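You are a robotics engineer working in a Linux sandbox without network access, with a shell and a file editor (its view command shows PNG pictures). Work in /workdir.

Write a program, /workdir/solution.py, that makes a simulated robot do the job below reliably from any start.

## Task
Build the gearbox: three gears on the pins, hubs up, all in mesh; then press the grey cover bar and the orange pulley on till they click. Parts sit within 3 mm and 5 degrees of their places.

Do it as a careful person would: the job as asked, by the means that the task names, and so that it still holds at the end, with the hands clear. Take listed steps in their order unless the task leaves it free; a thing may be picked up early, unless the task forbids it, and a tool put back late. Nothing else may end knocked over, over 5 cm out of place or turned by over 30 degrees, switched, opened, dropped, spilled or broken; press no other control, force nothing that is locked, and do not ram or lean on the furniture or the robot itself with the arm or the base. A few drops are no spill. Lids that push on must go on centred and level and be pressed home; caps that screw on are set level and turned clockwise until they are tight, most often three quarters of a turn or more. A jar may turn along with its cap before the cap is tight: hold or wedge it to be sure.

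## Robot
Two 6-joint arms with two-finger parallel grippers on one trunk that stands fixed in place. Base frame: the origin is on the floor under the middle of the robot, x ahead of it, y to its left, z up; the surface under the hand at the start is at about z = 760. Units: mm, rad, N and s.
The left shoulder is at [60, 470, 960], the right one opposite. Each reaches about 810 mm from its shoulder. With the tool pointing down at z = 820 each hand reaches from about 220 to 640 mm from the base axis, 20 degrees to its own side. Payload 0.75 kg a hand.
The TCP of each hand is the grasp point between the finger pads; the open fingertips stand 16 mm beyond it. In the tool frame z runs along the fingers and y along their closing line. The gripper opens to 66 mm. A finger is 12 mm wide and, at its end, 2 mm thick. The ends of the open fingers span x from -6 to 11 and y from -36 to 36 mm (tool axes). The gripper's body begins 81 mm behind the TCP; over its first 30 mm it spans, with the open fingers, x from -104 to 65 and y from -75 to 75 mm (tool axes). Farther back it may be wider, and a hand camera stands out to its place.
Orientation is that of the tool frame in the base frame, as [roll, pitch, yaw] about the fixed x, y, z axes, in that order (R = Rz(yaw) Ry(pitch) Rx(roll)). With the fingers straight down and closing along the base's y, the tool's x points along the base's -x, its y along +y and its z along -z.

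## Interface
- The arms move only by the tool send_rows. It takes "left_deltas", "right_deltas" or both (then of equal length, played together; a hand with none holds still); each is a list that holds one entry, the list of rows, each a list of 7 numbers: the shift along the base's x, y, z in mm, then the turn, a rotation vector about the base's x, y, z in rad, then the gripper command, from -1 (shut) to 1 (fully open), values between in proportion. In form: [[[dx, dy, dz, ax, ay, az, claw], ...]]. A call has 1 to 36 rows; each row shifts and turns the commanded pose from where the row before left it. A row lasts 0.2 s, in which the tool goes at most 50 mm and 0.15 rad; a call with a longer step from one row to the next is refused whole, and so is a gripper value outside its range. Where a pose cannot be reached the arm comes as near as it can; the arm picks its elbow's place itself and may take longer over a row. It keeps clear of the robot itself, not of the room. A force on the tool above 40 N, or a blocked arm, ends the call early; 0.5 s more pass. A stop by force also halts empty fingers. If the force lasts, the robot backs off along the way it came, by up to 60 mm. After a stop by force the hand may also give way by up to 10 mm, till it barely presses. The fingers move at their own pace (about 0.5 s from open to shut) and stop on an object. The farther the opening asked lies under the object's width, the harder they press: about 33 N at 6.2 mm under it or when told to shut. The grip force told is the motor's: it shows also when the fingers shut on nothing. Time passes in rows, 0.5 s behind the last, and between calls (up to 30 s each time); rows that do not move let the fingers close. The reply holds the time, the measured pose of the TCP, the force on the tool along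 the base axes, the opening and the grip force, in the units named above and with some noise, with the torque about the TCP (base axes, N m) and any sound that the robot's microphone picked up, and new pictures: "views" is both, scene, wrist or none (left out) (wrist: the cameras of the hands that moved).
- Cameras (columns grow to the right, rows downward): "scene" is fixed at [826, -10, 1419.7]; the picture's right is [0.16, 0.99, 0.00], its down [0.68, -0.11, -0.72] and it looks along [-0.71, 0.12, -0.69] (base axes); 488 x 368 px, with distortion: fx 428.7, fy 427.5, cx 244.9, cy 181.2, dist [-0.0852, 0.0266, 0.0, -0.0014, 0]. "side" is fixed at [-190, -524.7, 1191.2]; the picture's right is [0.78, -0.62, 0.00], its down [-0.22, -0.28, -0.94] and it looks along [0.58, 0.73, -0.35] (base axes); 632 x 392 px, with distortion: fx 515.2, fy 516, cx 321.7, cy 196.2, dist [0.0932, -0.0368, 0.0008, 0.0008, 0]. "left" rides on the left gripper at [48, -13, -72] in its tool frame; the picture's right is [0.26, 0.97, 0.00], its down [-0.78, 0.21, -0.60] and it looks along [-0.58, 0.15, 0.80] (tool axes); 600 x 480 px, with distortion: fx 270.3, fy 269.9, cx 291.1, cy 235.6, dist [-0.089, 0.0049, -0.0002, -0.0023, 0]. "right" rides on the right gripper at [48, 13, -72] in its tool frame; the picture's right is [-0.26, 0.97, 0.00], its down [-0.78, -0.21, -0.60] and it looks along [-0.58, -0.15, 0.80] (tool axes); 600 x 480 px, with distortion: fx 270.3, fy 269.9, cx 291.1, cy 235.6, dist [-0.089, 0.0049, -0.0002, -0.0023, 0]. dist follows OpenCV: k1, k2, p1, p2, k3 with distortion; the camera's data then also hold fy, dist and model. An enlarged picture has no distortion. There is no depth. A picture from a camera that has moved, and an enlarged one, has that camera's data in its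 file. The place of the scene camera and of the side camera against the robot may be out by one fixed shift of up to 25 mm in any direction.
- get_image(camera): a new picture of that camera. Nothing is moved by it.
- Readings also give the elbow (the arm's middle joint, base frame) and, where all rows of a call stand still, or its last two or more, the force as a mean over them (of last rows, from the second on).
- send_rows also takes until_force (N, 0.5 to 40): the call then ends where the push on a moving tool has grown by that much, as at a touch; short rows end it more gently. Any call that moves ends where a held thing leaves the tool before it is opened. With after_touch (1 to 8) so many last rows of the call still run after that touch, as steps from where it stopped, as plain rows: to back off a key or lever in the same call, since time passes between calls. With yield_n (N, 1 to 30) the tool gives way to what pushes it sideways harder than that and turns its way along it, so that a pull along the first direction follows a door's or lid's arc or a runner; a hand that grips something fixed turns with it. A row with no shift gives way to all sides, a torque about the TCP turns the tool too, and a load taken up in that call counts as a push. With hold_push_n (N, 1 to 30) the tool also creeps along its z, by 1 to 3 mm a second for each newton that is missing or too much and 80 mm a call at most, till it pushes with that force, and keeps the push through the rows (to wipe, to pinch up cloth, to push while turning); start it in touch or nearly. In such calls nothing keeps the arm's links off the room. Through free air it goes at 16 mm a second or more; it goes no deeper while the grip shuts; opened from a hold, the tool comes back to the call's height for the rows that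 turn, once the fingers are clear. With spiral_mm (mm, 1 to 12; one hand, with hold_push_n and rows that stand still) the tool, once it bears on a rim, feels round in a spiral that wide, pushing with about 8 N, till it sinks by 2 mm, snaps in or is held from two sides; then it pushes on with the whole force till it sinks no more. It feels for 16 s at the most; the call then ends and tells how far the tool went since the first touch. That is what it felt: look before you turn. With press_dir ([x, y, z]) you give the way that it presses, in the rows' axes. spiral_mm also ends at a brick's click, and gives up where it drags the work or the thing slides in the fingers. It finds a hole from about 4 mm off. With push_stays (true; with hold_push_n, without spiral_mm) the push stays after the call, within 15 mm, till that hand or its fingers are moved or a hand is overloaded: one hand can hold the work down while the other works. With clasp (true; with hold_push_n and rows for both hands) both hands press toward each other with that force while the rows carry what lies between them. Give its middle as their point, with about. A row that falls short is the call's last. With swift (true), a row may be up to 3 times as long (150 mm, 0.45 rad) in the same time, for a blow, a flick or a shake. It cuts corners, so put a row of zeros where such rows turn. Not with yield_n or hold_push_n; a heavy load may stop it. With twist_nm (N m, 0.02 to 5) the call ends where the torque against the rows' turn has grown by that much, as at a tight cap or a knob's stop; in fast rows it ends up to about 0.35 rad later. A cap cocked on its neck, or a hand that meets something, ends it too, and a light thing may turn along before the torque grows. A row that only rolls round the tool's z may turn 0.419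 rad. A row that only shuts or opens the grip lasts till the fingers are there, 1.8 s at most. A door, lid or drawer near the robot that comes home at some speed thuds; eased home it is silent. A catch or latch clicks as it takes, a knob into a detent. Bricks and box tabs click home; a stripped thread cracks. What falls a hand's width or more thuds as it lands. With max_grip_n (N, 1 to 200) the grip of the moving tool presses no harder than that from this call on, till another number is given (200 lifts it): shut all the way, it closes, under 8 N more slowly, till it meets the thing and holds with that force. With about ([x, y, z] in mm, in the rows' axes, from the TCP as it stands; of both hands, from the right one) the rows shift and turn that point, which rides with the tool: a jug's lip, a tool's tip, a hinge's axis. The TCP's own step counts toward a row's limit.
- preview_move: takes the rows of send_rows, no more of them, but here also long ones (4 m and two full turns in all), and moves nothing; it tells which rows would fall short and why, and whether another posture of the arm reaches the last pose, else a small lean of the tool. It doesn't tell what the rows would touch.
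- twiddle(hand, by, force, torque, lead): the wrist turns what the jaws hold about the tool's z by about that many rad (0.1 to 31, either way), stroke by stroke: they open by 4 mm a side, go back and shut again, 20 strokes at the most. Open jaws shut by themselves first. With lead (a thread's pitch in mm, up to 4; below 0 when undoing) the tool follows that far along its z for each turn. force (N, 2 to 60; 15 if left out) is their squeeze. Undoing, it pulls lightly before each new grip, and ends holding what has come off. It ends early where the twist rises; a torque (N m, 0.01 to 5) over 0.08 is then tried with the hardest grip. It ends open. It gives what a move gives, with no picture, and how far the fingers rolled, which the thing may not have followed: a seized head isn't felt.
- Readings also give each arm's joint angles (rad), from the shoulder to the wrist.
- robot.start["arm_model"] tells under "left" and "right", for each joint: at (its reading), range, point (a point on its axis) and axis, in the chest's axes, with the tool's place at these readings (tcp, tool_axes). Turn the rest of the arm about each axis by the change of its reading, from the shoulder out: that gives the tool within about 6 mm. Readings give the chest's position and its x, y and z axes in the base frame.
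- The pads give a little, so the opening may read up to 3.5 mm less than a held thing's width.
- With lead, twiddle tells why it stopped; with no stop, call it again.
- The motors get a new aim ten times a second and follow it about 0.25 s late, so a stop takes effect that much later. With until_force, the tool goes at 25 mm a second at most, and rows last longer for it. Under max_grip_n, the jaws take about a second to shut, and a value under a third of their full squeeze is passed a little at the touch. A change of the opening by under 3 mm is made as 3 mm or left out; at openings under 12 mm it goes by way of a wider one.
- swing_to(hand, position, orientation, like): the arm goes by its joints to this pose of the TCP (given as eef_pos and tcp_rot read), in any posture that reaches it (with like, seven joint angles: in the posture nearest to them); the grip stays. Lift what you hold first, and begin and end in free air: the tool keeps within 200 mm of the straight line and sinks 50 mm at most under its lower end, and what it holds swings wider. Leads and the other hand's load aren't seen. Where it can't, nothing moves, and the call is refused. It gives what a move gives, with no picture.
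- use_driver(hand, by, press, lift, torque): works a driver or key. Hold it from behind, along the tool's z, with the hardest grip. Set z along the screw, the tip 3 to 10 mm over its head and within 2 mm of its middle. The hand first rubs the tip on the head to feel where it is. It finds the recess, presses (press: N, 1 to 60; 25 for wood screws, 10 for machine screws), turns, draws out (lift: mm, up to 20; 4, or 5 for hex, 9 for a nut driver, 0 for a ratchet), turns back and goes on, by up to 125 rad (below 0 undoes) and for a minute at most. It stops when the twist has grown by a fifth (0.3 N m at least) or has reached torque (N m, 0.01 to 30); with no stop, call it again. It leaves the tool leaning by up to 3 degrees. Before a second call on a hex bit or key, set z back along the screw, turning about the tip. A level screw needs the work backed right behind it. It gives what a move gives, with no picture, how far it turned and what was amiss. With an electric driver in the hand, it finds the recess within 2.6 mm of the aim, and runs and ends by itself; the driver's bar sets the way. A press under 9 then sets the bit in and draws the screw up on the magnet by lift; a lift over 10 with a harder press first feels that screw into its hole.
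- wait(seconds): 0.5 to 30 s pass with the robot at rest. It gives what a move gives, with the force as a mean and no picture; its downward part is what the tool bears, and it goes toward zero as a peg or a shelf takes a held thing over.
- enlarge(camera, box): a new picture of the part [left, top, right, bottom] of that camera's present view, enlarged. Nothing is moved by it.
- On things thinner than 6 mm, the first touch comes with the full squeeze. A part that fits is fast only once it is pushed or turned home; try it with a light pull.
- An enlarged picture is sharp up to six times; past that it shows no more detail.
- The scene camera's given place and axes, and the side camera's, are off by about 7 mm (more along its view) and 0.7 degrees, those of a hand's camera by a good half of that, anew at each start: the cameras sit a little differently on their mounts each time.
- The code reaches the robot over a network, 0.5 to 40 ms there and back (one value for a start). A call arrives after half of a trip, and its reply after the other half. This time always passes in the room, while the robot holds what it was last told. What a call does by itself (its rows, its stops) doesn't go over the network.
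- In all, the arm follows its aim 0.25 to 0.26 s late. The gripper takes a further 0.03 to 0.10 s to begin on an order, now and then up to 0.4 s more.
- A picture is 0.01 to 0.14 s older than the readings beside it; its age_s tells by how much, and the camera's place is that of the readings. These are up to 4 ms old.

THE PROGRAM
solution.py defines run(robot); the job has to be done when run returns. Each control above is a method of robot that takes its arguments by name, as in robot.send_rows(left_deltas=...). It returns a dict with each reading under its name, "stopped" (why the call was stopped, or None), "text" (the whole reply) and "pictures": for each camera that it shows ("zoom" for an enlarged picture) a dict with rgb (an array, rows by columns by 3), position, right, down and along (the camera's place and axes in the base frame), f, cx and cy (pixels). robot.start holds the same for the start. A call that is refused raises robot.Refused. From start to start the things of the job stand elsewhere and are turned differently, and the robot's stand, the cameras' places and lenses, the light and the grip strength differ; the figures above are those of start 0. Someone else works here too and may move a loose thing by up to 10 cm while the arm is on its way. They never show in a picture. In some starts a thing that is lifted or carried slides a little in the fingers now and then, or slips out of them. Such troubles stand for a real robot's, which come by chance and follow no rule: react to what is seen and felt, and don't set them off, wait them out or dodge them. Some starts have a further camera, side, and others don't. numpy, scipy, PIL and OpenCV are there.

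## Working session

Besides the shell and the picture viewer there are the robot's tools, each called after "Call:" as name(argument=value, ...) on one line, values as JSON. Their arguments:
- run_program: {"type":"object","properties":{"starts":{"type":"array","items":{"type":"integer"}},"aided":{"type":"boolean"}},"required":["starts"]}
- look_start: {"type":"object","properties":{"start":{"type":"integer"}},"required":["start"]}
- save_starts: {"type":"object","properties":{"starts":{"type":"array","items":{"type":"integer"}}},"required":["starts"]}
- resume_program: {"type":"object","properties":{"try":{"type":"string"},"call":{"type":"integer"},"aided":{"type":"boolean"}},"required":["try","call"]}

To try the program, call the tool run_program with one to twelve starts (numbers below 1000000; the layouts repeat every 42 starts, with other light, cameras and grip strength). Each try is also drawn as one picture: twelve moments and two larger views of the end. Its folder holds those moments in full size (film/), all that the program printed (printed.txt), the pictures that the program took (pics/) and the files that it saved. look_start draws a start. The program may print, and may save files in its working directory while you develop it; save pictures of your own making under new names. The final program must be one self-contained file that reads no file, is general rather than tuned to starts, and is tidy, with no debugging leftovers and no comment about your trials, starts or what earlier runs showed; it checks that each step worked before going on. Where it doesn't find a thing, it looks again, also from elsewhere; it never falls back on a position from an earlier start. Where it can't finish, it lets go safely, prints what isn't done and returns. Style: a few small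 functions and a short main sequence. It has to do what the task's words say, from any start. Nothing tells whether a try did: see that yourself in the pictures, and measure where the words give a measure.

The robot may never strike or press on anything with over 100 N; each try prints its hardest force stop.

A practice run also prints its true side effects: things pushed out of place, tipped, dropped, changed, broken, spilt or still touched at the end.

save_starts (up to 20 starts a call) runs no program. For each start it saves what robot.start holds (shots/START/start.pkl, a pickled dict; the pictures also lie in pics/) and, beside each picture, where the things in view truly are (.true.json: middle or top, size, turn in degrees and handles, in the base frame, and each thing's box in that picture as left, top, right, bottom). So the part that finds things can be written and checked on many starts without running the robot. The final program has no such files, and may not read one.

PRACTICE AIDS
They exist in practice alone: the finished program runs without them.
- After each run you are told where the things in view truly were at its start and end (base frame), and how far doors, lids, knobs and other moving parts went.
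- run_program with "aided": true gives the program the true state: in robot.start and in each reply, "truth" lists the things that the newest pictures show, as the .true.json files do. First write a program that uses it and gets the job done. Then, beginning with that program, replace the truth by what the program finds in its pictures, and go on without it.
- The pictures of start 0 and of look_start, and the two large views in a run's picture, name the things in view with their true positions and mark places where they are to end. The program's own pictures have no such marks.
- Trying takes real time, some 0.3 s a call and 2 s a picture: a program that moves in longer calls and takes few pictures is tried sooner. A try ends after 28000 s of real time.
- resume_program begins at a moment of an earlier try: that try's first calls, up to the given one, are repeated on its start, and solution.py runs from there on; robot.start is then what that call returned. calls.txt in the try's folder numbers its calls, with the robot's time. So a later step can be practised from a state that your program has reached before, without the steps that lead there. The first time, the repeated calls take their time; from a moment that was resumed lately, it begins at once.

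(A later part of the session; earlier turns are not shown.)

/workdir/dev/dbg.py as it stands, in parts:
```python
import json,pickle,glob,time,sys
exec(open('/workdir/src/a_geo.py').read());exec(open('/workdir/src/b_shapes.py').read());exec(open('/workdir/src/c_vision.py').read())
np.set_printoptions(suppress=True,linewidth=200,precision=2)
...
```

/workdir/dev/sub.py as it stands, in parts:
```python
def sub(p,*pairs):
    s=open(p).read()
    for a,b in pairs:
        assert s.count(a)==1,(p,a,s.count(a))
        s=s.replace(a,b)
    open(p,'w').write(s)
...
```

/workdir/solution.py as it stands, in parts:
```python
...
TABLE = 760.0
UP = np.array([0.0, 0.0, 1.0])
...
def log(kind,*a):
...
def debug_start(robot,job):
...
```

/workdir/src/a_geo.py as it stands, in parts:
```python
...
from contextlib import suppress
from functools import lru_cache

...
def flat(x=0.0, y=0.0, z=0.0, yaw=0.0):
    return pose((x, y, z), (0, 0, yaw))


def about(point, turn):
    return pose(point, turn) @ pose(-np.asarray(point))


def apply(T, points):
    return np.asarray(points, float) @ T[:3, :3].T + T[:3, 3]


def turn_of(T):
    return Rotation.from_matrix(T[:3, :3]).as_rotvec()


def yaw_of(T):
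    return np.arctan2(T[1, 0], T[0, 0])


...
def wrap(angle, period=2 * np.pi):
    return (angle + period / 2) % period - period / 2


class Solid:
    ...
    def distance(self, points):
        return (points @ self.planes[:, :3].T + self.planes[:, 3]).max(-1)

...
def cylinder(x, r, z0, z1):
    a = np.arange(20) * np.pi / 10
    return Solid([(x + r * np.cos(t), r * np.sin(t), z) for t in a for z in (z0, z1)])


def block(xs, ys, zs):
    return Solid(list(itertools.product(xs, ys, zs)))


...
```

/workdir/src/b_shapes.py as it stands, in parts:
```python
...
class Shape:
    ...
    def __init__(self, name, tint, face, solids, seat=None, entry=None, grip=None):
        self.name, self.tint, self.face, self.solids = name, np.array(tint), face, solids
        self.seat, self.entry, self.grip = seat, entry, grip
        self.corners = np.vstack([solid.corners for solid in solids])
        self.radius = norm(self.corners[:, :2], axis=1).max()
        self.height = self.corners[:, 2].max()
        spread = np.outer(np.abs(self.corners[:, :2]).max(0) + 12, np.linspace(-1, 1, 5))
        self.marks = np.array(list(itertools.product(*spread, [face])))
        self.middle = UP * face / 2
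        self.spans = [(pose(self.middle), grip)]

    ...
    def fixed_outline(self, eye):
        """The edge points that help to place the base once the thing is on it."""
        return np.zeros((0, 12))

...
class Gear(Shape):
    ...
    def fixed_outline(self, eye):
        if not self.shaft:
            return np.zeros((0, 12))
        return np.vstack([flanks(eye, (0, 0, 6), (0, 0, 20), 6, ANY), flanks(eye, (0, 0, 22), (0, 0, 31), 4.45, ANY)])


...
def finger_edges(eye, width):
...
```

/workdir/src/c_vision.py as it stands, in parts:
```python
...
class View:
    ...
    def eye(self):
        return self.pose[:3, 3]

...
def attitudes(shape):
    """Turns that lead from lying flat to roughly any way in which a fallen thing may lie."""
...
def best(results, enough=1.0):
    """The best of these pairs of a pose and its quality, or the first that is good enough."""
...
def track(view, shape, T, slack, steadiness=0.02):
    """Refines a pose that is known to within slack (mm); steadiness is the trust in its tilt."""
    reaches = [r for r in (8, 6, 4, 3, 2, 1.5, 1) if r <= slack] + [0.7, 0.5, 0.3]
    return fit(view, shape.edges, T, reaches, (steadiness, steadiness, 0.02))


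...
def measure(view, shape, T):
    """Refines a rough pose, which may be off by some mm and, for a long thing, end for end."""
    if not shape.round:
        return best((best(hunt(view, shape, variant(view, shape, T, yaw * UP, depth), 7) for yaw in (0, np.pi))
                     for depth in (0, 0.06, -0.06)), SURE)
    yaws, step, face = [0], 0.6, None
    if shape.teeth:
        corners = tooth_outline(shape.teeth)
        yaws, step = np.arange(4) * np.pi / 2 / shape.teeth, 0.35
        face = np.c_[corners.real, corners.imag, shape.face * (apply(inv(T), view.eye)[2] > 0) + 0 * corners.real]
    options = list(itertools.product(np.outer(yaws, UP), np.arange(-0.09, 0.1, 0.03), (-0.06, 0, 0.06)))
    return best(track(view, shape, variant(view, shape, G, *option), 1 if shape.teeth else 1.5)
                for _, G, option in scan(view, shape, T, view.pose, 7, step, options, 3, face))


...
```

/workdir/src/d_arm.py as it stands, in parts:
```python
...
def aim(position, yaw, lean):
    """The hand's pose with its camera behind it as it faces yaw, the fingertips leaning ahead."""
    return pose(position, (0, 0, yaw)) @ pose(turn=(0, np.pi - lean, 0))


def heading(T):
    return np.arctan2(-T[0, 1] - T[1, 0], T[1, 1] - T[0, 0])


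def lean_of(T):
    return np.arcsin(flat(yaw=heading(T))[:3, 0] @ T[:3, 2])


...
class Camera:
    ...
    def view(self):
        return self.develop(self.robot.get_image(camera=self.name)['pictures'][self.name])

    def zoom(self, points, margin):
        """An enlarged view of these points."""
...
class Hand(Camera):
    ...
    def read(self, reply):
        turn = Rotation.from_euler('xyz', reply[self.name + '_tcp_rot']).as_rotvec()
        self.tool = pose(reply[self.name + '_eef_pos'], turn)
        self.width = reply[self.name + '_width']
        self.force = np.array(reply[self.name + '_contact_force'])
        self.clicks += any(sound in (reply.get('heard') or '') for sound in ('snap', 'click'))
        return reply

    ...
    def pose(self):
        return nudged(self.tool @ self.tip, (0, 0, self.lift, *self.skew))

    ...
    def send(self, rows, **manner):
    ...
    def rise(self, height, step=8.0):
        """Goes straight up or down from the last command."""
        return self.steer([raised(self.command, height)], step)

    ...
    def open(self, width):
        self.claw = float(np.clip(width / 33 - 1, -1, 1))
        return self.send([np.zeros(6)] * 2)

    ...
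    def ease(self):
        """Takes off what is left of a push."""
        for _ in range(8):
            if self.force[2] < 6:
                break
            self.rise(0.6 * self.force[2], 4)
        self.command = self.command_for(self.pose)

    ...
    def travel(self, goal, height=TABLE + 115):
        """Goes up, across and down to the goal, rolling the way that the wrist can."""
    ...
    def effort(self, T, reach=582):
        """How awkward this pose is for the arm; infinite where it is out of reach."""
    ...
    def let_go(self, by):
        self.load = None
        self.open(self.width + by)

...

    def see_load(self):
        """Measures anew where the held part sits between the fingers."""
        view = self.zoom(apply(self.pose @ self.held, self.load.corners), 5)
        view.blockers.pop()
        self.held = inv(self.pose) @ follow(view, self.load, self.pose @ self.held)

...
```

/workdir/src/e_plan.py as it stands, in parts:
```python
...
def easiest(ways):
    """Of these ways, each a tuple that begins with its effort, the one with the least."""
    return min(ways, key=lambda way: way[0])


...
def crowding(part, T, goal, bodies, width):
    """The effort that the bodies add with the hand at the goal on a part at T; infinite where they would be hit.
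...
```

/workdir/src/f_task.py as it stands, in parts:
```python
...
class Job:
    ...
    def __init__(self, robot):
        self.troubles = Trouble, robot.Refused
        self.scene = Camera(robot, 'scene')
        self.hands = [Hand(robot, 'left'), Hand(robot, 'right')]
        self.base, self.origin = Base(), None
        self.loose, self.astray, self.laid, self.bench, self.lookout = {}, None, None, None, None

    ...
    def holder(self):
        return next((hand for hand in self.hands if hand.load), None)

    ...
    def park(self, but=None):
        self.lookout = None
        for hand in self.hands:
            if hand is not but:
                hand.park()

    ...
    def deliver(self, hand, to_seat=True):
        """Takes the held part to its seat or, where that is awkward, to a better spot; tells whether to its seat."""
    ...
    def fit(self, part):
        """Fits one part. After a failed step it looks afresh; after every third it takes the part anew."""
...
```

```bash
cd /workdir && cat src/f_task.py; cat src/x_dbg.py; cat tr.sh lg.sh
```

```text
# ---------------------------------------------------------------- the job

class Job:
    """The robot's hands and cameras, and where the things were last seen. The `loose` parts lie
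    where they were found; the one that is `astray` has been taken up since, and perhaps `laid` down tilted."""

    def __init__(self, robot):
        self.troubles = Trouble, robot.Refused
        self.scene = Camera(robot, 'scene')
        self.hands = [Hand(robot, 'left'), Hand(robot, 'right')]
        self.base, self.origin = Base(), None
        self.loose, self.astray, self.laid, self.bench, self.lookout = {}, None, None, None, None

    @property
    def holder(self):
        return next((hand for hand in self.hands if hand.load), None)

    @property
    def clicks(self):
        return sum(hand.clicks for hand in self.hands)

    def bodies(self, but):
        others = [(T, part.solids) for part, T in self.loose.items() if part is not but]
        return [STAND, (self.origin, self.base.solids)] + others

    def over(self, part):
        """The pose over its seat at which a part is lined up."""
        return self.origin @ raised(part.seat, 40)

    def other(self, hand):
        return next(other for other in self.hands if other is not hand)

    def park(self, but=None):
        self.lookout = None
        for hand in self.hands:
            if hand is not but:
                hand.park()

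    def stance(self, point):
        """The empty hand that gets to this point most easily, with its lean and facing; the other makes way."""
        ways = [Grasp(hand.effort(aim(point, hand.bearing(point), lean)), hand, lean, hand.bearing(point))
                for hand in self.hands if not hand.load for lean in LEANS[2:] + (0.65, 0.8)]
        effort, hand, lean, facing = easiest(ways)
        if effort == np.inf:
            raise Trouble('a place is out of reach')
        self.park(but=hand)
        hand.open(66)
        return hand, lean, facing

    # ---- looking

    def inspect(self, shape, T, hand, lean, facing):
        """Looks at a thing from close by and returns its pose as this hand measures it."""
        hand.travel(viewpoint(hand, shape, T, lean, facing))
        return hand.locate(shape, T)

    def spot(self, camera, shape, T, span, **manner):
        """Likely poses of a thing near T; for a part on the bench, leaving out what the base hides."""
        screens = [(self.origin, self.base.solids)] if shape in PARTS and T[2, 3] < TABLE + 20 else []
        return spot(camera, shape, T, span, screens=screens, **manner)

    def seek(self, shape, last=None, fallen=False):
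        """Looks for a thing with the scene camera, first where it was."""
        def plausible(T):
            others = [other for part, other in self.loose.items() if part is not shape and fallen]
            return self.bench.inside(T) > 18 and all(norm((T - other)[:2, 3]) > 22 for other in others)

        guesses = self.spot(self.scene, shape, flat(400, 0, TABLE), (220, 400), plausible=plausible, fallen=fallen)
        return find(self.scene, shape, [] if last is None else [last], guesses, fallen=fallen)

    def search(self, shape, first=(), fallen=False):
        """Looks for a thing with the hands' cameras: at these poses from several sides, then all over the bench."""
        places = [(T, turn) for turn in (0, 0.8, -0.8) for T in first]
        places += [(flat(x, y, TABLE), 0) for y in (0, -160, 160, -320, 320) for x in (300, 450)]
        for T, turn in places:
            with suppress(Trouble):
                hand, lean, facing = self.stance(T[:3, 3] + 90 * UP)
                if fallen and norm((T - self.origin)[:2, 3]) < 130:
                    with suppress(Trouble):
                        self.origin = self.inspect(self.base, on_bench(self.origin), hand, lean, facing)
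                hand.travel(viewpoint(hand, shape, T, lean, facing + turn))
                found = find(hand, shape, self.spot(hand, shape, flat(*T[:3, 3]), 95, fallen=fallen), fallen=fallen)
                if found is not None and -25 < height_of(shape, found) < 90:
                    log('found', shape.name, show(found), show(resting(shape, found)))
                    return resting(shape, found)
        raise Trouble(f'the {shape.name} is nowhere to be seen')

    def seek_fallen(self, part):
        """Finds a part however it lies: where it was laid or where the scene camera sees it, else about the base."""
        hint, self.laid = self.laid, None
        for fallen in (False, True):
            hint = self.seek(part, fallen=fallen) if hint is None else hint
        log('fallen', None if hint is None else show(hint))
        places = (hint, raised(self.origin, 40), on_bench(self.origin))
        return self.search(part, [T for T in places if T is not None], fallen=True)

    def align_scene(self, seen):
        """Corrects the scene camera's place by a close look at the base, which has to stand still meanwhile."""
        close = self.inspect(self.base, self.origin, *self.stance(seen[:3, 3] + 90 * UP))
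        self.park()
        again = self.seek(self.base, seen)
        if again is None or norm((again - seen)[:3, 3]) > 8:
            raise Trouble('the base does not stand still')
        self.scene.shift, self.origin = (close - seen)[:3, 3], on_bench(close)

    def survey(self):
        """Finds the base and the loose parts anew, with the arms out of the way."""
        self.park()
        self.bench = BenchMap(self.scene.view())
        found = self.seek(self.base, self.origin)
        if found is not None or not self.astray:  # a fallen part may cover the base
            self.origin = on_bench(self.search(self.base) if found is None else found)
        if found is not None and not self.scene.shift.any():
            self.align_scene(found)
            return self.survey()
        away = self.base.parts + (self.astray,)
        places = {part: self.seek(part, self.loose.get(part)) for part in PARTS if part not in away}
        self.loose = {part: on_bench(T) for part, T in places.items() if T is not None}
        log('survey', show(self.origin), *[None if T is None else T[:3, 3].round() for part, T in places.items()])

    def post_lookout(self, hand):
        """Brings the other hand to where it sees the base under the part that this hand holds."""
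        other = self.other(hand)
        other.open(66)
        other.travel(lookout_pose(other, self.origin, hand.bodies()))
        self.lookout = other, other.locate(self.base, on_bench(self.origin))

    def see_base(self, hand):
        self.origin = follow(hand.zoom(apply(self.origin, self.base.corners), 3), self.base, upright(self.origin), 2.7)

    def watch(self, hand):
        """Measures the held part and the base; returns how far the part is from its seat."""
        hand.see_load()
        T = hand.pose @ hand.held
        if self.lookout:
            other, origin = self.lookout
            across = origin @ inv(self.origin)
            view = other.zoom(np.vstack([apply(origin, self.base.corners), apply(across @ T, hand.load.corners)]), 8)
            view.blockers += [(across @ B, solids) for B, solids in hand.bodies()]
            seen = follow(view, hand.load, across @ T, 0.3)
            view.blockers.append((seen, hand.load.solids))
            self.lookout = other, follow(view, self.base, upright(origin), 2.7)
            self.origin = T @ inv(seen) @ self.lookout[1]
        else:
            self.see_base(hand)
        log('watch', hand, self, inv(self.origin @ hand.load.seat) @ hand.pose @ hand.held)
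        return (T - self.origin @ hand.load.seat)[:3, 3]

    def is_seated(self, part):
        """Looks whether the part sits on its seat. If so it counts as one with the base."""
        count = PARTS.index(part)
        self.base, whole = Base(PARTS[:count]), Base(PARTS[:count + 1])
        with suppress(Trouble):
            hand, lean, facing = self.stance(apply(self.origin @ part.seat, part.height * UP))
            self.origin = self.inspect(whole, on_bench(self.origin), hand, lean, facing)
            seat = self.origin @ part.seat
            T = follow(hand.zoom(apply(seat, part.corners), 14), part, seat)
            log('placed', part.name, show(inv(seat) @ T))
            if (abs(inv(seat) @ T)[:3, 3] < (2.5, 2.5, 3.5)).all() and tilt_of(inv(seat) @ T) < 0.08:
                self.base = whole
        return self.base is whole

    # ---- fetching

    def free_spots(self, part):
        """Poses in which the part could lie on the bare bench between the arms, well spread."""
        spots = []
        for x, y in itertools.product(range(250, 440, 15), range(-210, 211, 15)):
            for yaw in [0] if part.round else np.arange(12) * np.pi / 6:
                T = flat(x, y, TABLE, yaw)
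                points = apply(T, footprint(part))
                room = min(self.bench.room(points), 40)
                if room > 18:
                    spots.append((min(room, clearance(points, self.bodies(part)) - 12), T))
        chosen = []
        for room, T in sorted(spots, key=lambda spot: abs(spot[1][1, 3]) / 40 - spot[0]):
            if room > 12 and all(norm(T[:2, 3] - S[:2, 3]) > 50 or abs(wrap(yaw_of(T) - yaw_of(S))) > 0.3 for S in chosen):
                chosen.append(T)
        return chosen[:12 if part.round else 48]

    def onward(self, part, T):
        return best_carry(self.hands, part, T, self.over(part), self.bodies(part), True)

    def detour(self, part, T):
        """What it adds to the effort to lay the part down at T on its way."""
        return 2 + min(self.onward(part, T)[0], 50)

    def choose_grasp(self, part):
        """The grasp for taking a level part to its seat or, where that is awkward, to a better spot first; or None."""
        ways = [self.onward(part, self.loose[part])[:2]]
        for T in self.free_spots(part) if ways[0][0] > AWKWARD else ():
            effort, grasp, _ = best_carry(self.hands, part, self.loose[part], T, self.bodies(part), False)
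            if effort < np.inf:
                ways.append((effort + self.detour(part, T), grasp))
        effort, grasp = easiest(ways)
        return grasp if effort < np.inf else None

    def approach(self, hand, part, goal, width, clear):
        """Brings the hand down from the height clear to this pose on a loose part, following the part as it looks."""
        T = self.loose[part]
        offset = pose(-apply(T, part.middle)) @ goal
        log('plan', part.name, hand.name, round(lean_of(goal), 2), round(wrap(heading(goal) - hand.bearing(T[:3, 3])), 1), width)
        self.park(but=hand)
        hand.open(66)
        self.loose[part] = self.inspect(part, T, hand, lean_of(goal), heading(goal))

        def look():
            seen = follow(hand.zoom(apply(self.loose[part], part.corners), 8), part, self.loose[part])
            self.loose[part] = hand.calibrate(part, seen, T)
            return pose(apply(self.loose[part], part.middle)) @ offset

        hand.open(width)
        goal = pose(apply(self.loose[part], part.middle)) @ offset
        hand.settle(goal, look, (clear - 4, clear / 5, 0, 0, 0, 0), (1.5, 2.5, 1.3), clear)

    def take(self, hand, part, goal, width, clear):
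        self.approach(hand, part, goal, width, clear)
        self.astray = part
        hand.grip(part, self.loose.pop(part))
        hand.rise(clear)

    def pick(self, part):
        """Takes a loose part up as it is needed; tells if so. Where it lies too badly for that, it is put to rights."""
        T = self.loose[part]
        grasp = self.choose_grasp(part) if tilt_of(T) < 0.1 else None
        if grasp:
            self.take(grasp.hand, part, grasp_pose(part, T, grasp.lean, grasp.facing), part.grip + 16, part.height + 16)
            grasp.hand.see_load()
            return True
        effort, hand, goal, width = best_hold(self.hands, part, T, self.bodies(part))
        log('hold', effort)
        if effort < np.inf:
            self.take(hand, part, goal, width, 48)
            with suppress(Trouble):
                hand.see_load()
            self.deliver(hand, to_seat=False)
        else:
            self.drag(part)
        return False

    def drag(self, part):
        """Draws a part that leaves no room for the fingers into the open, with their shut tips on its top."""
        T, bodies = self.loose[part], self.bodies(part)
        top = apply(T, part.corners)[:, 2].max() * UP + apply(T, part.middle) * (1, 1, 0)
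        goals = [(hand, aim(top + 5 * UP, hand.bearing(top) + turn, lean))
                 for hand in self.hands for lean in LEANS for turn in TURNS]
        effort, hand, goal = easiest((hand.effort(goal) + crowding(part, T, goal, bodies, -16), hand, goal) for hand, goal in goals)
        if effort == np.inf:
            raise Trouble(f'the {part.name} is out of reach')

        def room(shift):
            gaps = [clearance(apply(pose(shift * share) @ T, footprint(part)), bodies) for share in (0.3, 0.6, 1)]
            return min(gaps[0] + 25, gaps[1] + 12, gaps[2], self.bench.inside(pose(shift) @ T), 45) - norm(shift) / 12

        shift = max((flat(yaw=k * np.pi / 8)[:3, 0] * length for k in range(16) for length in (20, 40, 65)), key=room)
        log('drag', shift, room(shift), room(shift * 0))
        self.approach(hand, part, goal, 0, 45)
        hand.rise(-6, 2)
        hand.push(6)
        hand.push(6, shift)
        hand.ease()
        hand.rise(45)

    def turn_over(self, giver):
        """Turns the held part over: both hands roll on their sides, and the other takes it from the far face."""
        part, taker = giver.load, self.other(giver)
        taker.open(66)
        giver.travel(pose((380, 0, TABLE + 185), (-giver.side * np.pi / 2, 0, 0)) @ aim((0, 0, 0), 0, lean_of(giver.pose)))
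        giver.see_load()
        T = giver.pose @ giver.held @ pose(part.height * UP, (np.pi, 0, 0))

        def goal():
            if part.round:
                return T @ aim((0, 0, 0), np.arctan2(T[2, 1], T[2, 0]), 0.1)
            return T @ flat(yaw=0 if T[0, 0] > 0 else np.pi) @ aim((28, 0, -2), 0, 0.2)

        for back in (110, 60, 25, 0, 0, 0, 0, 0):
            taker.travel(goal() @ flat(z=-back))
            taker.learn(goal() @ flat(z=-back))
            T = find(taker, part, [T @ flat(x, y) for x in (0, -14, 14) for y in (0, -14, 14)])
            if T is None:
                raise Trouble(f'the other hand does not see the {part.name}')
            log('take', back, show(inv(goal()) @ taker.pose), taker.force, giver.force)
            if (abs(inv(goal()) @ taker.pose)[:3, 3] < 3.5).all():
                break
        else:
            raise Trouble(f'the {taker.name} hand does not settle')
        taker.grip(part, T)
        giver.load = None
        giver.open(66)
        giver.park()
        taker.see_load()

    def deliver(self, hand, to_seat=True):
        """Takes the held part to its seat or, where that is awkward, to a better spot; tells whether to its seat."""
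        part = hand.load
        direct, facing = hand.placing(self.over(part)) if to_seat else (np.inf, None)
        ways = [(direct, None, None)]
        for T in self.free_spots(part) if direct > AWKWARD else ():
            effort, goal, tilt = hand.laying(T, self.bodies(part))
            if effort < np.inf:
                ways.append((effort + self.detour(part, T), goal, tilt))
        effort, aside, tilt = easiest(ways)
        if effort == np.inf:
            raise Trouble(f'there is no place in reach for the {part.name}')
        if aside is None:
            self.set_on(hand, facing)
        else:
            log('lay', round(tilt, 2), round(lean_of(aside), 2), round(effort, 1))
            self.astray, self.laid = (part, aside @ hand.held) if tilt > 0.4 else (None, None)
            hand.set_down(aside)
        return aside is None

    # ---- fitting

    def set_on(self, hand, facing):
        """Lines the held part up over its pins, brings it down on them and lets go."""
        part, beside = hand.load, False
        clear = 8 + (BLUE.seat[2, 3] + BLUE.height - part.seat[2, 3] if part is BAR else part.entry)

        def goal_at(height):
            return hand.carrying(self.origin @ raised(part.seat, height), facing)

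        def look():
            self.watch(hand)
            return goal_at(clear)

        self.origin = self.inspect(self.base, on_bench(self.origin), hand, lean_of(hand.pose), facing)
        hand.travel(goal_at(clear + 20))
        if part is BAR:
            self.post_lookout(hand)
        for _ in range(6):
            if not beside:
                hand.settle(look(), look, (8, 0, 0, 0, 0), (1.3, 1.3, 3))
            hand.land(goal_at(part.entry - 5), clear - part.entry + 12)
            offset = self.watch(hand)
            beside = offset[2] > part.entry - 2 and norm(offset[:2]) > 1.15
            if beside:
                hand.slack[:2] -= 0.7 * offset[:2]
            elif self.lower(hand, offset) < part.entry - 8:
                hand.let_go(9 if part.teeth else 16)
                return hand.rise(40)
            hand.rise(clear - part.entry + 22)
        raise Trouble(f'the {part.name} does not find its pins')

    def lower(self, hand, offset):
        """Slides the part down its pins, feeling round where it bears on their tips; returns the gap that is left."""
        snags = 0
        while offset[2] > 3.5 and norm(offset[:2]) < 3.5 and snags < 3:
            gap = offset[2]
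            if hand.force[2] < 6:
                hand.rise(-min(gap, 15), 2)
            elif snags == 0 or gap < hand.load.entry - 4:
                hand.push(8, yield_n=3)
            else:
                hand.push(10, spiral_mm=4)
            offset = self.watch(hand)
            snags += offset[2] > gap - 1
        hand.ease()
        return offset[2]

    def press(self, part):
        """Presses the part down with the fingertips, one on either side of its hole; tells whether it clicked."""
        hand, lean, facing = self.stance(apply(self.origin @ part.seat, part.height * UP))

        def goal():
            return aim(apply(self.origin @ part.seat, (part.height + 8) * UP), facing, lean) @ pose((5 * lean, 0, 0))

        def look():
            self.see_base(hand)
            return goal()

        clicks = self.clicks
        hand.open(16 if part.round else 12)
        hand.travel(raised(goal(), 30))
        hand.settle(look(), look, (10, 0, 0, 0), (2, 2, 3))
        hand.rise(-8, 2)
        for force in (12, 20, 26, 30, 30, 30):
            if self.clicks == clicks:
                hand.push(force, yield_n=1)
                log('press', force, hand.force, hand.pose[:3, 3] - goal()[:3, 3])
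        hand.ease()
        hand.rise(40)
        return self.clicks > clicks

    def attempt(self, part, clicks):
        """Goes on with a part from wherever it is now; returns True once it is on for good."""
        self.survey()
        if not (self.holder or part in self.loose or self.is_seated(part)):
            self.loose[part] = self.seek_fallen(part)
        if part in self.loose and not self.pick(part):
            return False
        if self.holder:
            if not self.deliver(self.holder):
                return False
            if not self.is_seated(part):
                raise Trouble(f'the {part.name} is not on its seat')
        if part.teeth or self.clicks > clicks or self.press(part) or self.press(part):
            return True
        self.base, self.loose[part] = Base(self.base.parts[:-1]), self.origin @ part.seat
        if self.pick(part):  # its faces look alike, but it clicks on only one way up
            self.turn_over(self.holder)
            self.deliver(self.holder, to_seat=False)
        raise Trouble(f'the {part.name} does not click')

    def fit(self, part):
        """Fits one part. After a failed step it looks afresh; after every third it takes the part anew."""
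        clicks, reasons = self.clicks, [f'the {part.name} cannot be brought to its seat']
        self.astray = self.laid = None
        for number in range(1, 19):
            try:
                if self.holder and number % 3 == 0:
                    self.deliver(self.holder, to_seat=False)
                if self.attempt(part, clicks):
                    return
            except self.troubles as trouble:
                reasons.append(str(trouble))
                log('trouble:', trouble)
            if reasons.count(reasons[-1]) > 4:
                break
        raise Trouble(reasons[-1])

    def finish(self):
        """Lays down what is still held and takes the hands clear."""
        if self.holder:
            with suppress(*self.troubles):
                self.deliver(self.holder, to_seat=False)
        self.park()


def run(robot):
    job = Job(robot)
    debug_start(robot, job)
    left = list(PARTS)
    try:
        for hand in job.hands:
            hand.find_fingertips()
        while left:
            job.fit(left[0])
            left.pop(0)
    except job.troubles as trouble:
        print(f'Not fitted: {", ".join(part.name for part in left)} ({trouble}).')
    job.finish()


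import pickle
np.set_printoptions(suppress=True,linewidth=200,precision=2)
BASE=Base();NAMES={'gearbox base':BASE,'white gear':WHITE,'red gear':RED,'blue gear':BLUE,'cover bar':BAR,'pulley':PULLEY}
def truths(o): return {NAMES[t['name']]:flat(*t['centre'][:2],t['foot_top_z'][0],np.radians(t['yaw'])) for t in o.get('truth',[]) if t['name'] in NAMES}
_n=[0]
def snap(view,items,text='',sc=1.3):
    im=cv2.resize(view.image[:,:,::-1].clip(0,255).astype(np.uint8),None,fx=sc,fy=sc,interpolation=cv2.INTER_CUBIC)
    def P(p):return tuple(int(x) for x in ((np.clip(p,-3000,3000)+.5)*sc-.5)*16)
    for T,sol in view.blockers:
        for s in sol:cv2.polylines(im,[cv2.convexHull(np.array([P(p) for p in view.pixels(apply(T,s.corners))]))],True,(255,255,0),1,cv2.LINE_AA,4)
    for sh,T in items:
        eye=apply(inv(T),view.eye);E=sh.edges(eye);E=E[view.shows(apply(T,E[:,:3]))]
        if len(E)==0:continue
        pl,w=match(view,T,E,.3);W=apply(T,E[:,:3]);ok=(np.abs((pl*(W-view.eye)).sum(1))<.12+.7*view.grain(T[:3,3]))&(w>.3)
        for p,o in zip(view.pixels(W),ok):cv2.circle(im,P(p),14,(0,255,0) if o else (255,0,255),-1,cv2.LINE_AA,4)
    cv2.putText(im,text,(4,36),0,.55,(0,255,255),1)
    cv2.imwrite(f'd{_n[0]:03d}.jpg',im);_n[0]+=1
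def show(T): return f'{T[:3,3]} {np.degrees(turn_of(T))}'
def tail(o):
    L=[l for l in o['text'].split('\n') if not l.startswith(('left','right','chest','t:','stops so far')) and l.strip()]
    return ' / '.join(L).replace('; the commanded pose is now the measured one','').replace('(the readings are from after the stop)','')[:260]

STOP=False
_q=[];_G={}
def log(kind,*a):
    if kind=='watch':
        hand,job,rel=a;B=job.origin;r=flat(yaw=yaw_of(B)-hand.bearing(B[:3,3]))[:3,:3]@rel[:3,3]
        a=('rel',r.round(1),np.degrees(rel[:2,2]).round(1),f'yaw {np.degrees(yaw_of(rel)):.1f} F',hand.force)
        t,b=_G.get(hand.load.name),_G.get('gearbox base')
        if t and b:
            e=np.array(t['centre'])-UP*t['size'][2]/2-apply(flat(*b['centre'][:2],760,np.radians(b['yaw']))@hand.load.seat,(0,0,0))
            a+=('true',(flat(yaw=-hand.bearing(B[:3,3]))[:3,:3]@e).round(1),t['tilt'])
    with open('log.txt','a') as f:print(f'c{_G["calls"]} #{_n[0]-1}',kind,*a,'q',' '.join(f'{q:.2f}' for q in _q[-8:]),file=f)
    if kind in('trouble:','heard'):print(f'c{_G["calls"]} #{_n[0]-1}',*a)
    _q.clear()
def keep(view,shape,T0,T,q,kind):
    pickle.dump(dict(jpg=cv2.imencode('.jpg',view.raw,[1,97])[1],f=view.f,c=view.c,pose=view.pose,blockers=[(B,[s.corners for s in S]) for B,S in view.blockers],name=shape.name,parts=len(getattr(shape,'parts',())),T0=T0,T=T,q=q,kind=kind),open(f'k{_n[0]:03d}.pkl','wb'))
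    snap(view,[(shape,T)],f'{kind} {shape.name} {q:.2f}',1);_q.append(q)
_init=View.__init__
def _vinit(s,p):
    _init(s,p);s.raw=np.ascontiguousarray(p['rgb'])
    if 'dist' in p:s.raw=cv2.undistort(s.raw,np.array([[s.f[0],0,s.c[0]],[0,s.f[1],s.c[1]],[0,0,1]]),np.array(p['dist'],float))
View.__init__=_vinit
_measure,_follow=measure,follow
def measure(view,shape,T):
    r=_measure(view,shape,T)
    if not _G.get('in'):keep(view,shape,T,*r,'measure')
    return r
def follow(view,shape,T,*a):
    _G['in']=1
    try:r=_follow(view,shape,T,*a);keep(view,shape,T,r,fit(view,shape.edges,r,[.3],[100]*3)[1],'follow');return r
    except Trouble:keep(view,shape,T,T,0,'lost');raise
    finally:_G['in']=0
def debug_start(robot,job):
    _G['calls']=0
    class P:
        start=robot.start;Refused=robot.Refused
        def __getattr__(s,k):
            def f(**kw):
                _G['calls']+=1;o=getattr(robot,k)(**kw)
                for t in o.get('truth',[]):_G[t['name']]=t
                if k=='send_rows' and tail(o):log('heard' if 'heard' in o or 'limit' in o['text'] else 'said',tail(o))
                return o
            return f
    for c in [job.scene]+job.hands:c.robot=P()

RESUME=PRE=None;ASTRAY=True;FLIP=False
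_run=run;_Job=Job
def run(robot):
    global Job,RESUME
    if 'arm_model' not in robot.start or RESUME is not None:
        st=dict(PRE(robot) if PRE else robot.start);st['pictures']={c:robot.get_image(camera=c)['pictures'][c] for c in('scene','left','right')}
        st['arm_model']={h:{'point':[0,[60,y,0]]} for h,y in(('left',470),('right',-470))};st['chest position']=[0,0,960]
        class R:
            start=st;Refused=robot.Refused
            def __getattr__(s,k):return getattr(robot,k)
        if RESUME=='auto':
            L={t['name']:t for c in('left','right','scene') for t in robot.get_image(camera=c)['truth']};L={NAMES[k]:t for k,t in L.items() if k in NAMES}
            B=flat(*L[BASE]['centre'][:2],760,np.radians(L[BASE]['yaw']));n=0
            while n<5 and PARTS[n] in L and norm(apply(B@PARTS[n].seat,(0,0,PARTS[n].height/2))-L[PARTS[n]]['centre'])<3 and L[PARTS[n]]['tilt']<5:n+=1
            bad=[i for i,p in enumerate(PARTS) if i>=n and p in L and(L[p]['tilt']>4 or L[p]['foot_top_z'][0]>762)]
            RESUME=(n,bad[-1],bad[-1]) if bad else (n,n,n);print('auto',RESUME,[(i,L[PARTS[i]]['tilt']) for i in bad])
        def Job(r):
            j=_Job(r);j.base=Base(PARTS[:RESUME[0]]);f=j.fit;at=j.attempt
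            def attempt(p,c):
                j.attempt=at
                if FLIP and p is PULLEY:j.survey();j.pick(p);j.turn_over(j.holder);j.deliver(j.holder,to_seat=False);print('flipped',_G['calls'],_G[p.name]['tilt'])
                elif ASTRAY:j.survey();j.astray=p;j.loose.pop(p,0)
                return at(p,c)
            j.attempt=attempt;j.fit=lambda p:RESUME[1]<=PARTS.index(p)<=(RESUME+(9,))[2] and f(p)
            if RESUME[0]!=RESUME[1]:
                j.is_seated=lambda p:False
                def stop(h,facing):print('HELD FOR SEAT',h.load.name,_G[h.load.name]['tilt']);raise SystemExit
                j.set_on=stop
            return j
        try:return _run(R())
        except SystemExit:return
    return _run(robot)
#!/bin/sh
for d in runs/$1*; do echo $d $(grep -c . $d/calls.txt) $(grep -c "heard: snap" $d/log.txt); grep "trouble\|drag\|hold \|found\|said\|fallen" $d/log.txt | grep -v "first touch" | sed 's/ q .*//' | cut -c1-140; done
#!/bin/sh
for r in "$@"; do for d in runs/$r*; do echo == $d; grep -v "watch\|settle\|fingers\|survey\| press " $d/log.txt | sed 's/ q .*//' | cut -c1-150; done; done
```

```bash
cd /workdir && cat dev/sub.py && grep -n "log(\|debug_start" src/[a-w]_*.py | cut -c1-90 && python3 - <<'E'
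import glob,json,collections
c=collections.Counter()
for f in glob.glob('shots/*/pics/*scene*.true.json'):
    d=json.load(open(f))
    L=d if isinstance(d,list) else d.get('things',d.get('truth',d))
    for t in L:
        if t['name']=='gearbox base': c[t['foot_top_z'][0]]+=1
print(c, sorted(int(p.split('/')[-1]) for p in glob.glob('shots/*')))
E
```

```text
def sub(p,*pairs):
    s=open(p).read()
    for a,b in pairs:
        assert s.count(a)==1,(p,a,s.count(a))
        s=s.replace(a,b)
    open(p,'w').write(s)
def block(p,start,end,new):
    s=open(p).read();assert s.count(start)==1,(start,s.count(start));i=s.index(start);j=s.index(end,i+1)
    open(p,'w').write(s[:i]+new+s[j:])
src/d_arm.py:201:            log('settle', height, (inv(goal) @ self.pose)[:3, 3].round(1)
src/d_arm.py:252:        log('fingers', y, round(quality, 2), self.tip[:3, 3].round(1))
src/d_arm.py:270:        log('down', show(self.pose @ self.held), self.force)
src/f_task.py:84:                    log('found', shape.name, show(found), show(resting(sh
src/f_task.py:93:        log('fallen', None if hint is None else show(hint))
src/f_task.py:119:        log('survey', show(self.origin), *[None if T is None else T[:3, 
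src/f_task.py:146:        log('watch', hand, self, inv(self.origin @ hand.load.seat) @ han
src/f_task.py:158:            log('placed', part.name, show(inv(seat) @ T))
src/f_task.py:202:        log('plan', part.name, hand.name, round(lean_of(goal), 2), round
src/f_task.py:231:        log('hold', effort)
src/f_task.py:256:        log('drag', shift, room(shift), room(shift * 0))
src/f_task.py:283:            log('take', back, show(inv(goal()) @ taker.pose), taker.forc
src/f_task.py:309:            log('lay', round(tilt, 2), round(lean_of(aside), 2), round(e
src/f_task.py:381:                log('press', force, hand.force, hand.pose[:3, 3] - goal(
src/f_task.py:418:                log('trouble:', trouble)
src/f_task.py:433:    debug_start(robot, job)
Counter({760.0: 40}) [0, 1, 2, 3, 4, 5, 6, 7, 8, 9, 10, 11, 12, 13, 14, 15, 16, 17, 18, 19, 20, 21, 22, 23, 24, 25, 26, 27, 28, 29, 30, 31, 32, 33, 34, 35, 36, 37, 38, 39]
```

```bash
cd /workdir && cp -r src src_bak57 && python3 - <<'E'
exec(open('dev/sub.py').read())
sub('src/f_task.py',
("self.troubles = Trouble, robot.Refused\n","self.troubles = Trouble, robot.Refused, ValueError, cv2.error\n"),
('''        if self.holder:
            with suppress(*self.troubles):
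                self.deliver(self.holder, to_seat=False)
        self.park()
''','''        with suppress(*self.troubles):
            if self.holder:
                self.deliver(self.holder, to_seat=False)
        with suppress(*self.troubles):
            if self.holder:
                self.holder.set_down_below()
        self.park()
'''))
sub('src/d_arm.py',
('''    def see_load(self):''','''    def set_down_below(self):
        """Lays the load on whatever is under it."""
        self.send([np.r_[-4 * UP, 0, 0, 0]] * int((self.pose[2, 3] - TABLE) / 4), until_force=10)
        self.ease()
        self.let_go(16)
        self.rise(45)

    def see_load(self):'''))
E
cat > final.sh <<'E'
#!/bin/sh
cd /workdir/src; cat [a-w]_*.py | grep -v '^ *log(\|^ *debug_start(' > ../solution.py; python3 -m py_compile ../solution.py
E
chmod +x final.sh; ./final.sh; awk 'length>120{print FILENAME": "FNR": "length}' src/[a-w]_*.py | wc -l;  awk 'length>120{print FILENAME":"FNR": "$0}' src/[a-w]_*.py | grep -v "log("
python3 - <<'E'
import ast,re,collections
s=open('/workdir/solution.py').read();t=ast.parse(s)
words=collections.Counter(re.findall(r'[A-Za-z_]\w*',s))
for n in ast.walk(t):
    if isinstance(n,(ast.FunctionDef,ast.ClassDef)) and words[n.name]<2:print('unused def',n.name)
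    if isinstance(n,ast.FunctionDef):
        st={x.id for x in ast.walk(n) if isinstance(x,ast.Name) and isinstance(x.ctx,ast.Store)}|{a.arg for a in n.args.args}
        ld={x.id for x in ast.walk(n) if isinstance(x,ast.Name) and isinstance(x.ctx,ast.Load)}
        u=st-ld-{'_','self'}
        if u:print(n.name,u)
    if isinstance(n,(ast.Import,ast.ImportFrom)):
        for a in n.names:
            if words[a.asname or a.name]<2:print('unused import',a.name)
    if isinstance(n,ast.Attribute) and isinstance(n.ctx,ast.Store) and words[n.attr]<2:print('attr',n.attr)
    if isinstance(n,ast.Name) and isinstance(n.ctx,ast.Store) and words[n.id]<2:print('name',n.id)
print(len(s.splitlines()))
E
```

```text
19
src/b_shapes.py:100:         super().__init__(name, tint, 5, [cylinder(0, count / 2, 0, 5)] + hub, flat(x, 0, z), 64 - z, 12 if shaft else 13)
src/b_shapes.py:103:         self.tilts += (np.pi - np.arctan2(self.height - 5, count / 2 - hub[-1].corners[0, 0]),)  # on its rim and its hub
src/b_shapes.py:130:         super().__init__('cover bar', (-1.5, 0, 1.7), 8, [block((-80, 80), (-12, 12), (0, 8))], flat(0, 0, 57.5), 11.5, 24)
src/b_shapes.py:131:         self.spans = [(pose((x, 0, 4), (roll, 0, 0)), width) for x in (0, -35, 35, -68, 68) for roll, width in ((0, 24), (np.pi / 2, 8))]
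src/b_shapes.py:136:             return self.fixed_outline(eye * mirror + 8 * UP) * np.r_[mirror, mirror, mirror, 1, 1, 1] + 8 * np.eye(12)[2]
src/c_vision.py:155:     strayed = norm(turn_of(T @ inv(first))) > 0.3 or norm(T[:3, 3] - first[:3, 3]) > 0.25 * norm(first[:3, 3] - view.eye)
src/c_vision.py:216:     starts = [flat(*apply(T, shape.middle), yaw_of(T)) @ pose(turn=turn) @ pose(-shape.middle) for turn in attitudes(shape)]
src/c_vision.py:224:     return best([(G, quality), track(view, shape, G @ about(shape.middle, (np.pi, 0, 0)), 1)]) if shape.teeth else (G, quality)
src/c_vision.py:234:     results = (refine(camera.zoom(apply(guess, shape.corners), margin), shape, guess) for guess in itertools.chain(*guesses))
src/d_arm.py:228:         slope = np.arcsin((wrist - self.shoulder)[2] / span) - np.arccos((span ** 2 + 300 ** 2 - 306 ** 2) / (600 * span))
src/d_arm.py:245:             fits = [fit(view, lambda eye: finger_edges(eye, self.width), T, (8, 6, 4, 3, 2, 1, 1), [1e6] * 3) for T in starts]
src/d_arm.py:296:         return min((self.effort(goal, 595) + crowding(self.load, T, goal, bodies, self.width), heading(goal)) for goal in goals)
src/e_plan.py:40:     return min((solid.distance(apply(inv(T), points)).min() for T, solids in bodies for solid in solids), default=np.inf)
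src/e_plan.py:116:     """The easiest way of taking a fallen part from above so that it can be laid flatter: effort, hand, pose, opening."""
src/e_plan.py:146:     for turn, lean, x, back in itertools.product(np.arange(-5, 6) / 5, (0.4, 0.55, 0.7), (-10, 15), range(150, 331, 30)):
src/f_task.py:177:             if room > 12 and all(norm(T[:2, 3] - S[:2, 3]) > 50 or abs(wrap(yaw_of(T) - yaw_of(S))) > 0.3 for S in chosen):
src/f_task.py:247:         effort, hand, goal = easiest((hand.effort(goal) + crowding(part, T, goal, bodies, -16), hand, goal) for hand, goal in goals)
src/f_task.py:268:         giver.travel(pose((380, 0, TABLE + 185), (-giver.side * np.pi / 2, 0, 0)) @ aim((0, 0, 0), 0, lean_of(giver.pose)))
unused def run
fixed_outline {'eye'}
outline {'eye'}
attr radius
1510
```

```bash
cd /workdir && python3 - <<'E'
exec(open('dev/sub.py').read())
sub('src/b_shapes.py',
("        self.radius = norm(self.corners[:, :2], axis=1).max()\n",""),
("""        super().__init__(name, tint, 5, [cylinder(0, count / 2, 0, 5)] + hub, flat(x, 0, z), 64 - z, 12 if shaft else 13)
""","""        solids = [cylinder(0, count / 2, 0, 5)] + hub
        super().__init__(name, tint, 5, solids, flat(x, 0, z), 64 - z, 12 if shaft else 13)
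"""),
("""        self.tilts += (np.pi - np.arctan2(self.height - 5, count / 2 - hub[-1].corners[0, 0]),)  # on its rim and its hub
""","""        on_rim_and_hub = np.pi - np.arctan2(self.height - 5, count / 2 - hub[-1].corners[0, 0])
        self.tilts += (on_rim_and_hub,)
"""),
("""        super().__init__('cover bar', (-1.5, 0, 1.7), 8, [block((-80, 80), (-12, 12), (0, 8))], flat(0, 0, 57.5), 11.5, 24)
        self.spans = [(pose((x, 0, 4), (roll, 0, 0)), width) for x in (0, -35, 35, -68, 68) for roll, width in ((0, 24), (np.pi / 2, 8))]
""","""        solids = [block((-80, 80), (-12, 12), (0, 8))]
        super().__init__('cover bar', (-1.5, 0, 1.7), 8, solids, flat(0, 0, 57.5), 11.5, 24)
        self.spans = [(pose((x, 0, 4), (roll, 0, 0)), width)
                      for x in (0, -35, 35, -68, 68) for roll, width in ((0, 24), (np.pi / 2, 8))]
"""),
("""            return self.fixed_outline(eye * mirror + 8 * UP) * np.r_[mirror, mirror, mirror, 1, 1, 1] + 8 * np.eye(12)[2]
""","""            from_above = self.fixed_outline(eye * mirror + 8 * UP)
            return from_above * np.r_[mirror, mirror, mirror, 1, 1, 1] + np.r_[8 * UP, np.zeros(9)]
"""))
sub('src/c_vision.py',
("""    strayed = norm(turn_of(T @ inv(first))) > 0.3 or norm(T[:3, 3] - first[:3, 3]) > 0.25 * norm(first[:3, 3] - view.eye)
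""","""    moved = norm(T[:3, 3] - first[:3, 3]) / norm(first[:3, 3] - view.eye)
    strayed = moved > 0.25 or norm(turn_of(T @ inv(first))) > 0.3
"""),
("""    starts = [flat(*apply(T, shape.middle), yaw_of(T)) @ pose(turn=turn) @ pose(-shape.middle) for turn in attitudes(shape)]
""","""    centre = flat(*apply(T, shape.middle), yaw_of(T))
    starts = [centre @ pose(turn=turn) @ pose(-shape.middle) for turn in attitudes(shape)]
"""),
("""    return best([(G, quality), track(view, shape, G @ about(shape.middle, (np.pi, 0, 0)), 1)]) if shape.teeth else (G, quality)
""","""    if shape.teeth:
        return best([(G, quality), track(view, shape, G @ about(shape.middle, (np.pi, 0, 0)), 1)])
    return G, quality
"""),
("""    results = (refine(camera.zoom(apply(guess, shape.corners), margin), shape, guess) for guess in itertools.chain(*guesses))
""","""    results = (refine(camera.zoom(apply(G, shape.corners), margin), shape, G) for G in itertools.chain(*guesses))
"""))
sub('src/d_arm.py',
("""        slope = np.arcsin((wrist - self.shoulder)[2] / span) - np.arccos((span ** 2 + 300 ** 2 - 306 ** 2) / (600 * span))
""","""        upper_arm, forearm = 306, 300
        elbow_up = np.arccos((span ** 2 + forearm ** 2 - upper_arm ** 2) / (2 * forearm * span))
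        slope = np.arcsin((wrist - self.shoulder)[2] / span) - elbow_up
"""),
("""            fits = [fit(view, lambda eye: finger_edges(eye, self.width), T, (8, 6, 4, 3, 2, 1, 1), [1e6] * 3) for T in starts]
            T, quality = best(fits)
""","""            edges_of = partial(finger_edges, width=self.width)
            T, quality = best(fit(view, edges_of, T, (8, 6, 4, 3, 2, 1, 1), [1e6] * 3) for T in starts)
"""),
("""        return min((self.effort(goal, 595) + crowding(self.load, T, goal, bodies, self.width), heading(goal)) for goal in goals)
""","""        return min((self.effort(goal, 595) + crowding(self.load, T, goal, bodies, self.width), heading(goal))
                   for goal in goals)
"""))
sub('src/a_geo.py',("from functools import lru_cache","from functools import lru_cache, partial"))
sub('src/e_plan.py',
("""    return min((solid.distance(apply(inv(T), points)).min() for T, solids in bodies for solid in solids), default=np.inf)
""","""    gaps = [solid.distance(apply(inv(T), points)).min() for T, solids in bodies for solid in solids]
    return min(gaps, default=np.inf)
"""),
('''"""The easiest way of taking a fallen part from above so that it can be laid flatter: effort, hand, pose, opening."""''',
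 '''"""The easiest way of taking a fallen part from above to lay it flatter: effort, hand, pose and opening."""'''),
("""    for turn, lean, x, back in itertools.product(np.arange(-5, 6) / 5, (0.4, 0.55, 0.7), (-10, 15), range(150, 331, 30)):
""","""    turns = np.arange(-5, 6) / 5
    for turn, lean, x, back in itertools.product(turns, (0.4, 0.55, 0.7), (-10, 15), range(150, 331, 30)):
"""))
sub('src/f_task.py',
("""            if room > 12 and all(norm(T[:2, 3] - S[:2, 3]) > 50 or abs(wrap(yaw_of(T) - yaw_of(S))) > 0.3 for S in chosen):
""","""            new = all(norm(T[:2, 3] - S[:2, 3]) > 50 or abs(wrap(yaw_of(T) - yaw_of(S))) > 0.3 for S in chosen)
            if room > 12 and new:
"""),
("""        effort, hand, goal = easiest((hand.effort(goal) + crowding(part, T, goal, bodies, -16), hand, goal) for hand, goal in goals)
""","""        effort, hand, goal = easiest((hand.effort(goal) + crowding(part, T, goal, bodies, -16), hand, goal)
                                     for hand, goal in goals)
"""),
("""        giver.travel(pose((380, 0, TABLE + 185), (-giver.side * np.pi / 2, 0, 0)) @ aim((0, 0, 0), 0, lean_of(giver.pose)))
""","""        sideways = pose((380, 0, TABLE + 185), (-giver.side * np.pi / 2, 0, 0))
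        giver.travel(sideways @ aim((0, 0, 0), 0, lean_of(giver.pose)))
"""))
E
./final.sh; awk 'length>120' solution.py | wc -l; grep -n "log\|debug\|show(" solution.py; tail -40 solution.py; cp -r src src_bak58; python3 -c "
import solution as s; print(s.PARTS)"
```

```text
0
609:        bare = cv2.morphologyEx(bare.astype(np.uint8), cv2.MORPH_OPEN, np.ones((9, 9)))
        """Fits one part. After a failed step it looks afresh; after every third it takes the part anew."""
        clicks, reasons = self.clicks, [f'the {part.name} cannot be brought to its seat']
        self.astray = self.laid = None
        for number in range(1, 19):
            try:
                if self.holder and number % 3 == 0:
                    self.deliver(self.holder, to_seat=False)
                if self.attempt(part, clicks):
                    return
            except self.troubles as trouble:
                reasons.append(str(trouble))
            if reasons.count(reasons[-1]) > 4:
                break
        raise Trouble(reasons[-1])

    def finish(self):
        """Lays down what is still held and takes the hands clear."""
        with suppress(*self.troubles):
            if self.holder:
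                self.deliver(self.holder, to_seat=False)
        with suppress(*self.troubles):
            if self.holder:
                self.holder.set_down_below()
        self.park()


def run(robot):
    job = Job(robot)
    left = list(PARTS)
    try:
        for hand in job.hands:
            hand.find_fingertips()
        while left:
            job.fit(left[0])
            left.pop(0)
    except job.troubles as trouble:
        print(f'Not fitted: {", ".join(part.name for part in left)} ({trouble}).')
    job.finish()


(<solution.Gear object at 0x7f86b46446e0>, <solution.Gear object at 0x7f86b463a850>, <solution.Gear object at 0x7f86b463b110>, <solution.Bar object at 0x7f86b4644980>, <solution.Pulley object at 0x7f86b4644ad0>)
```

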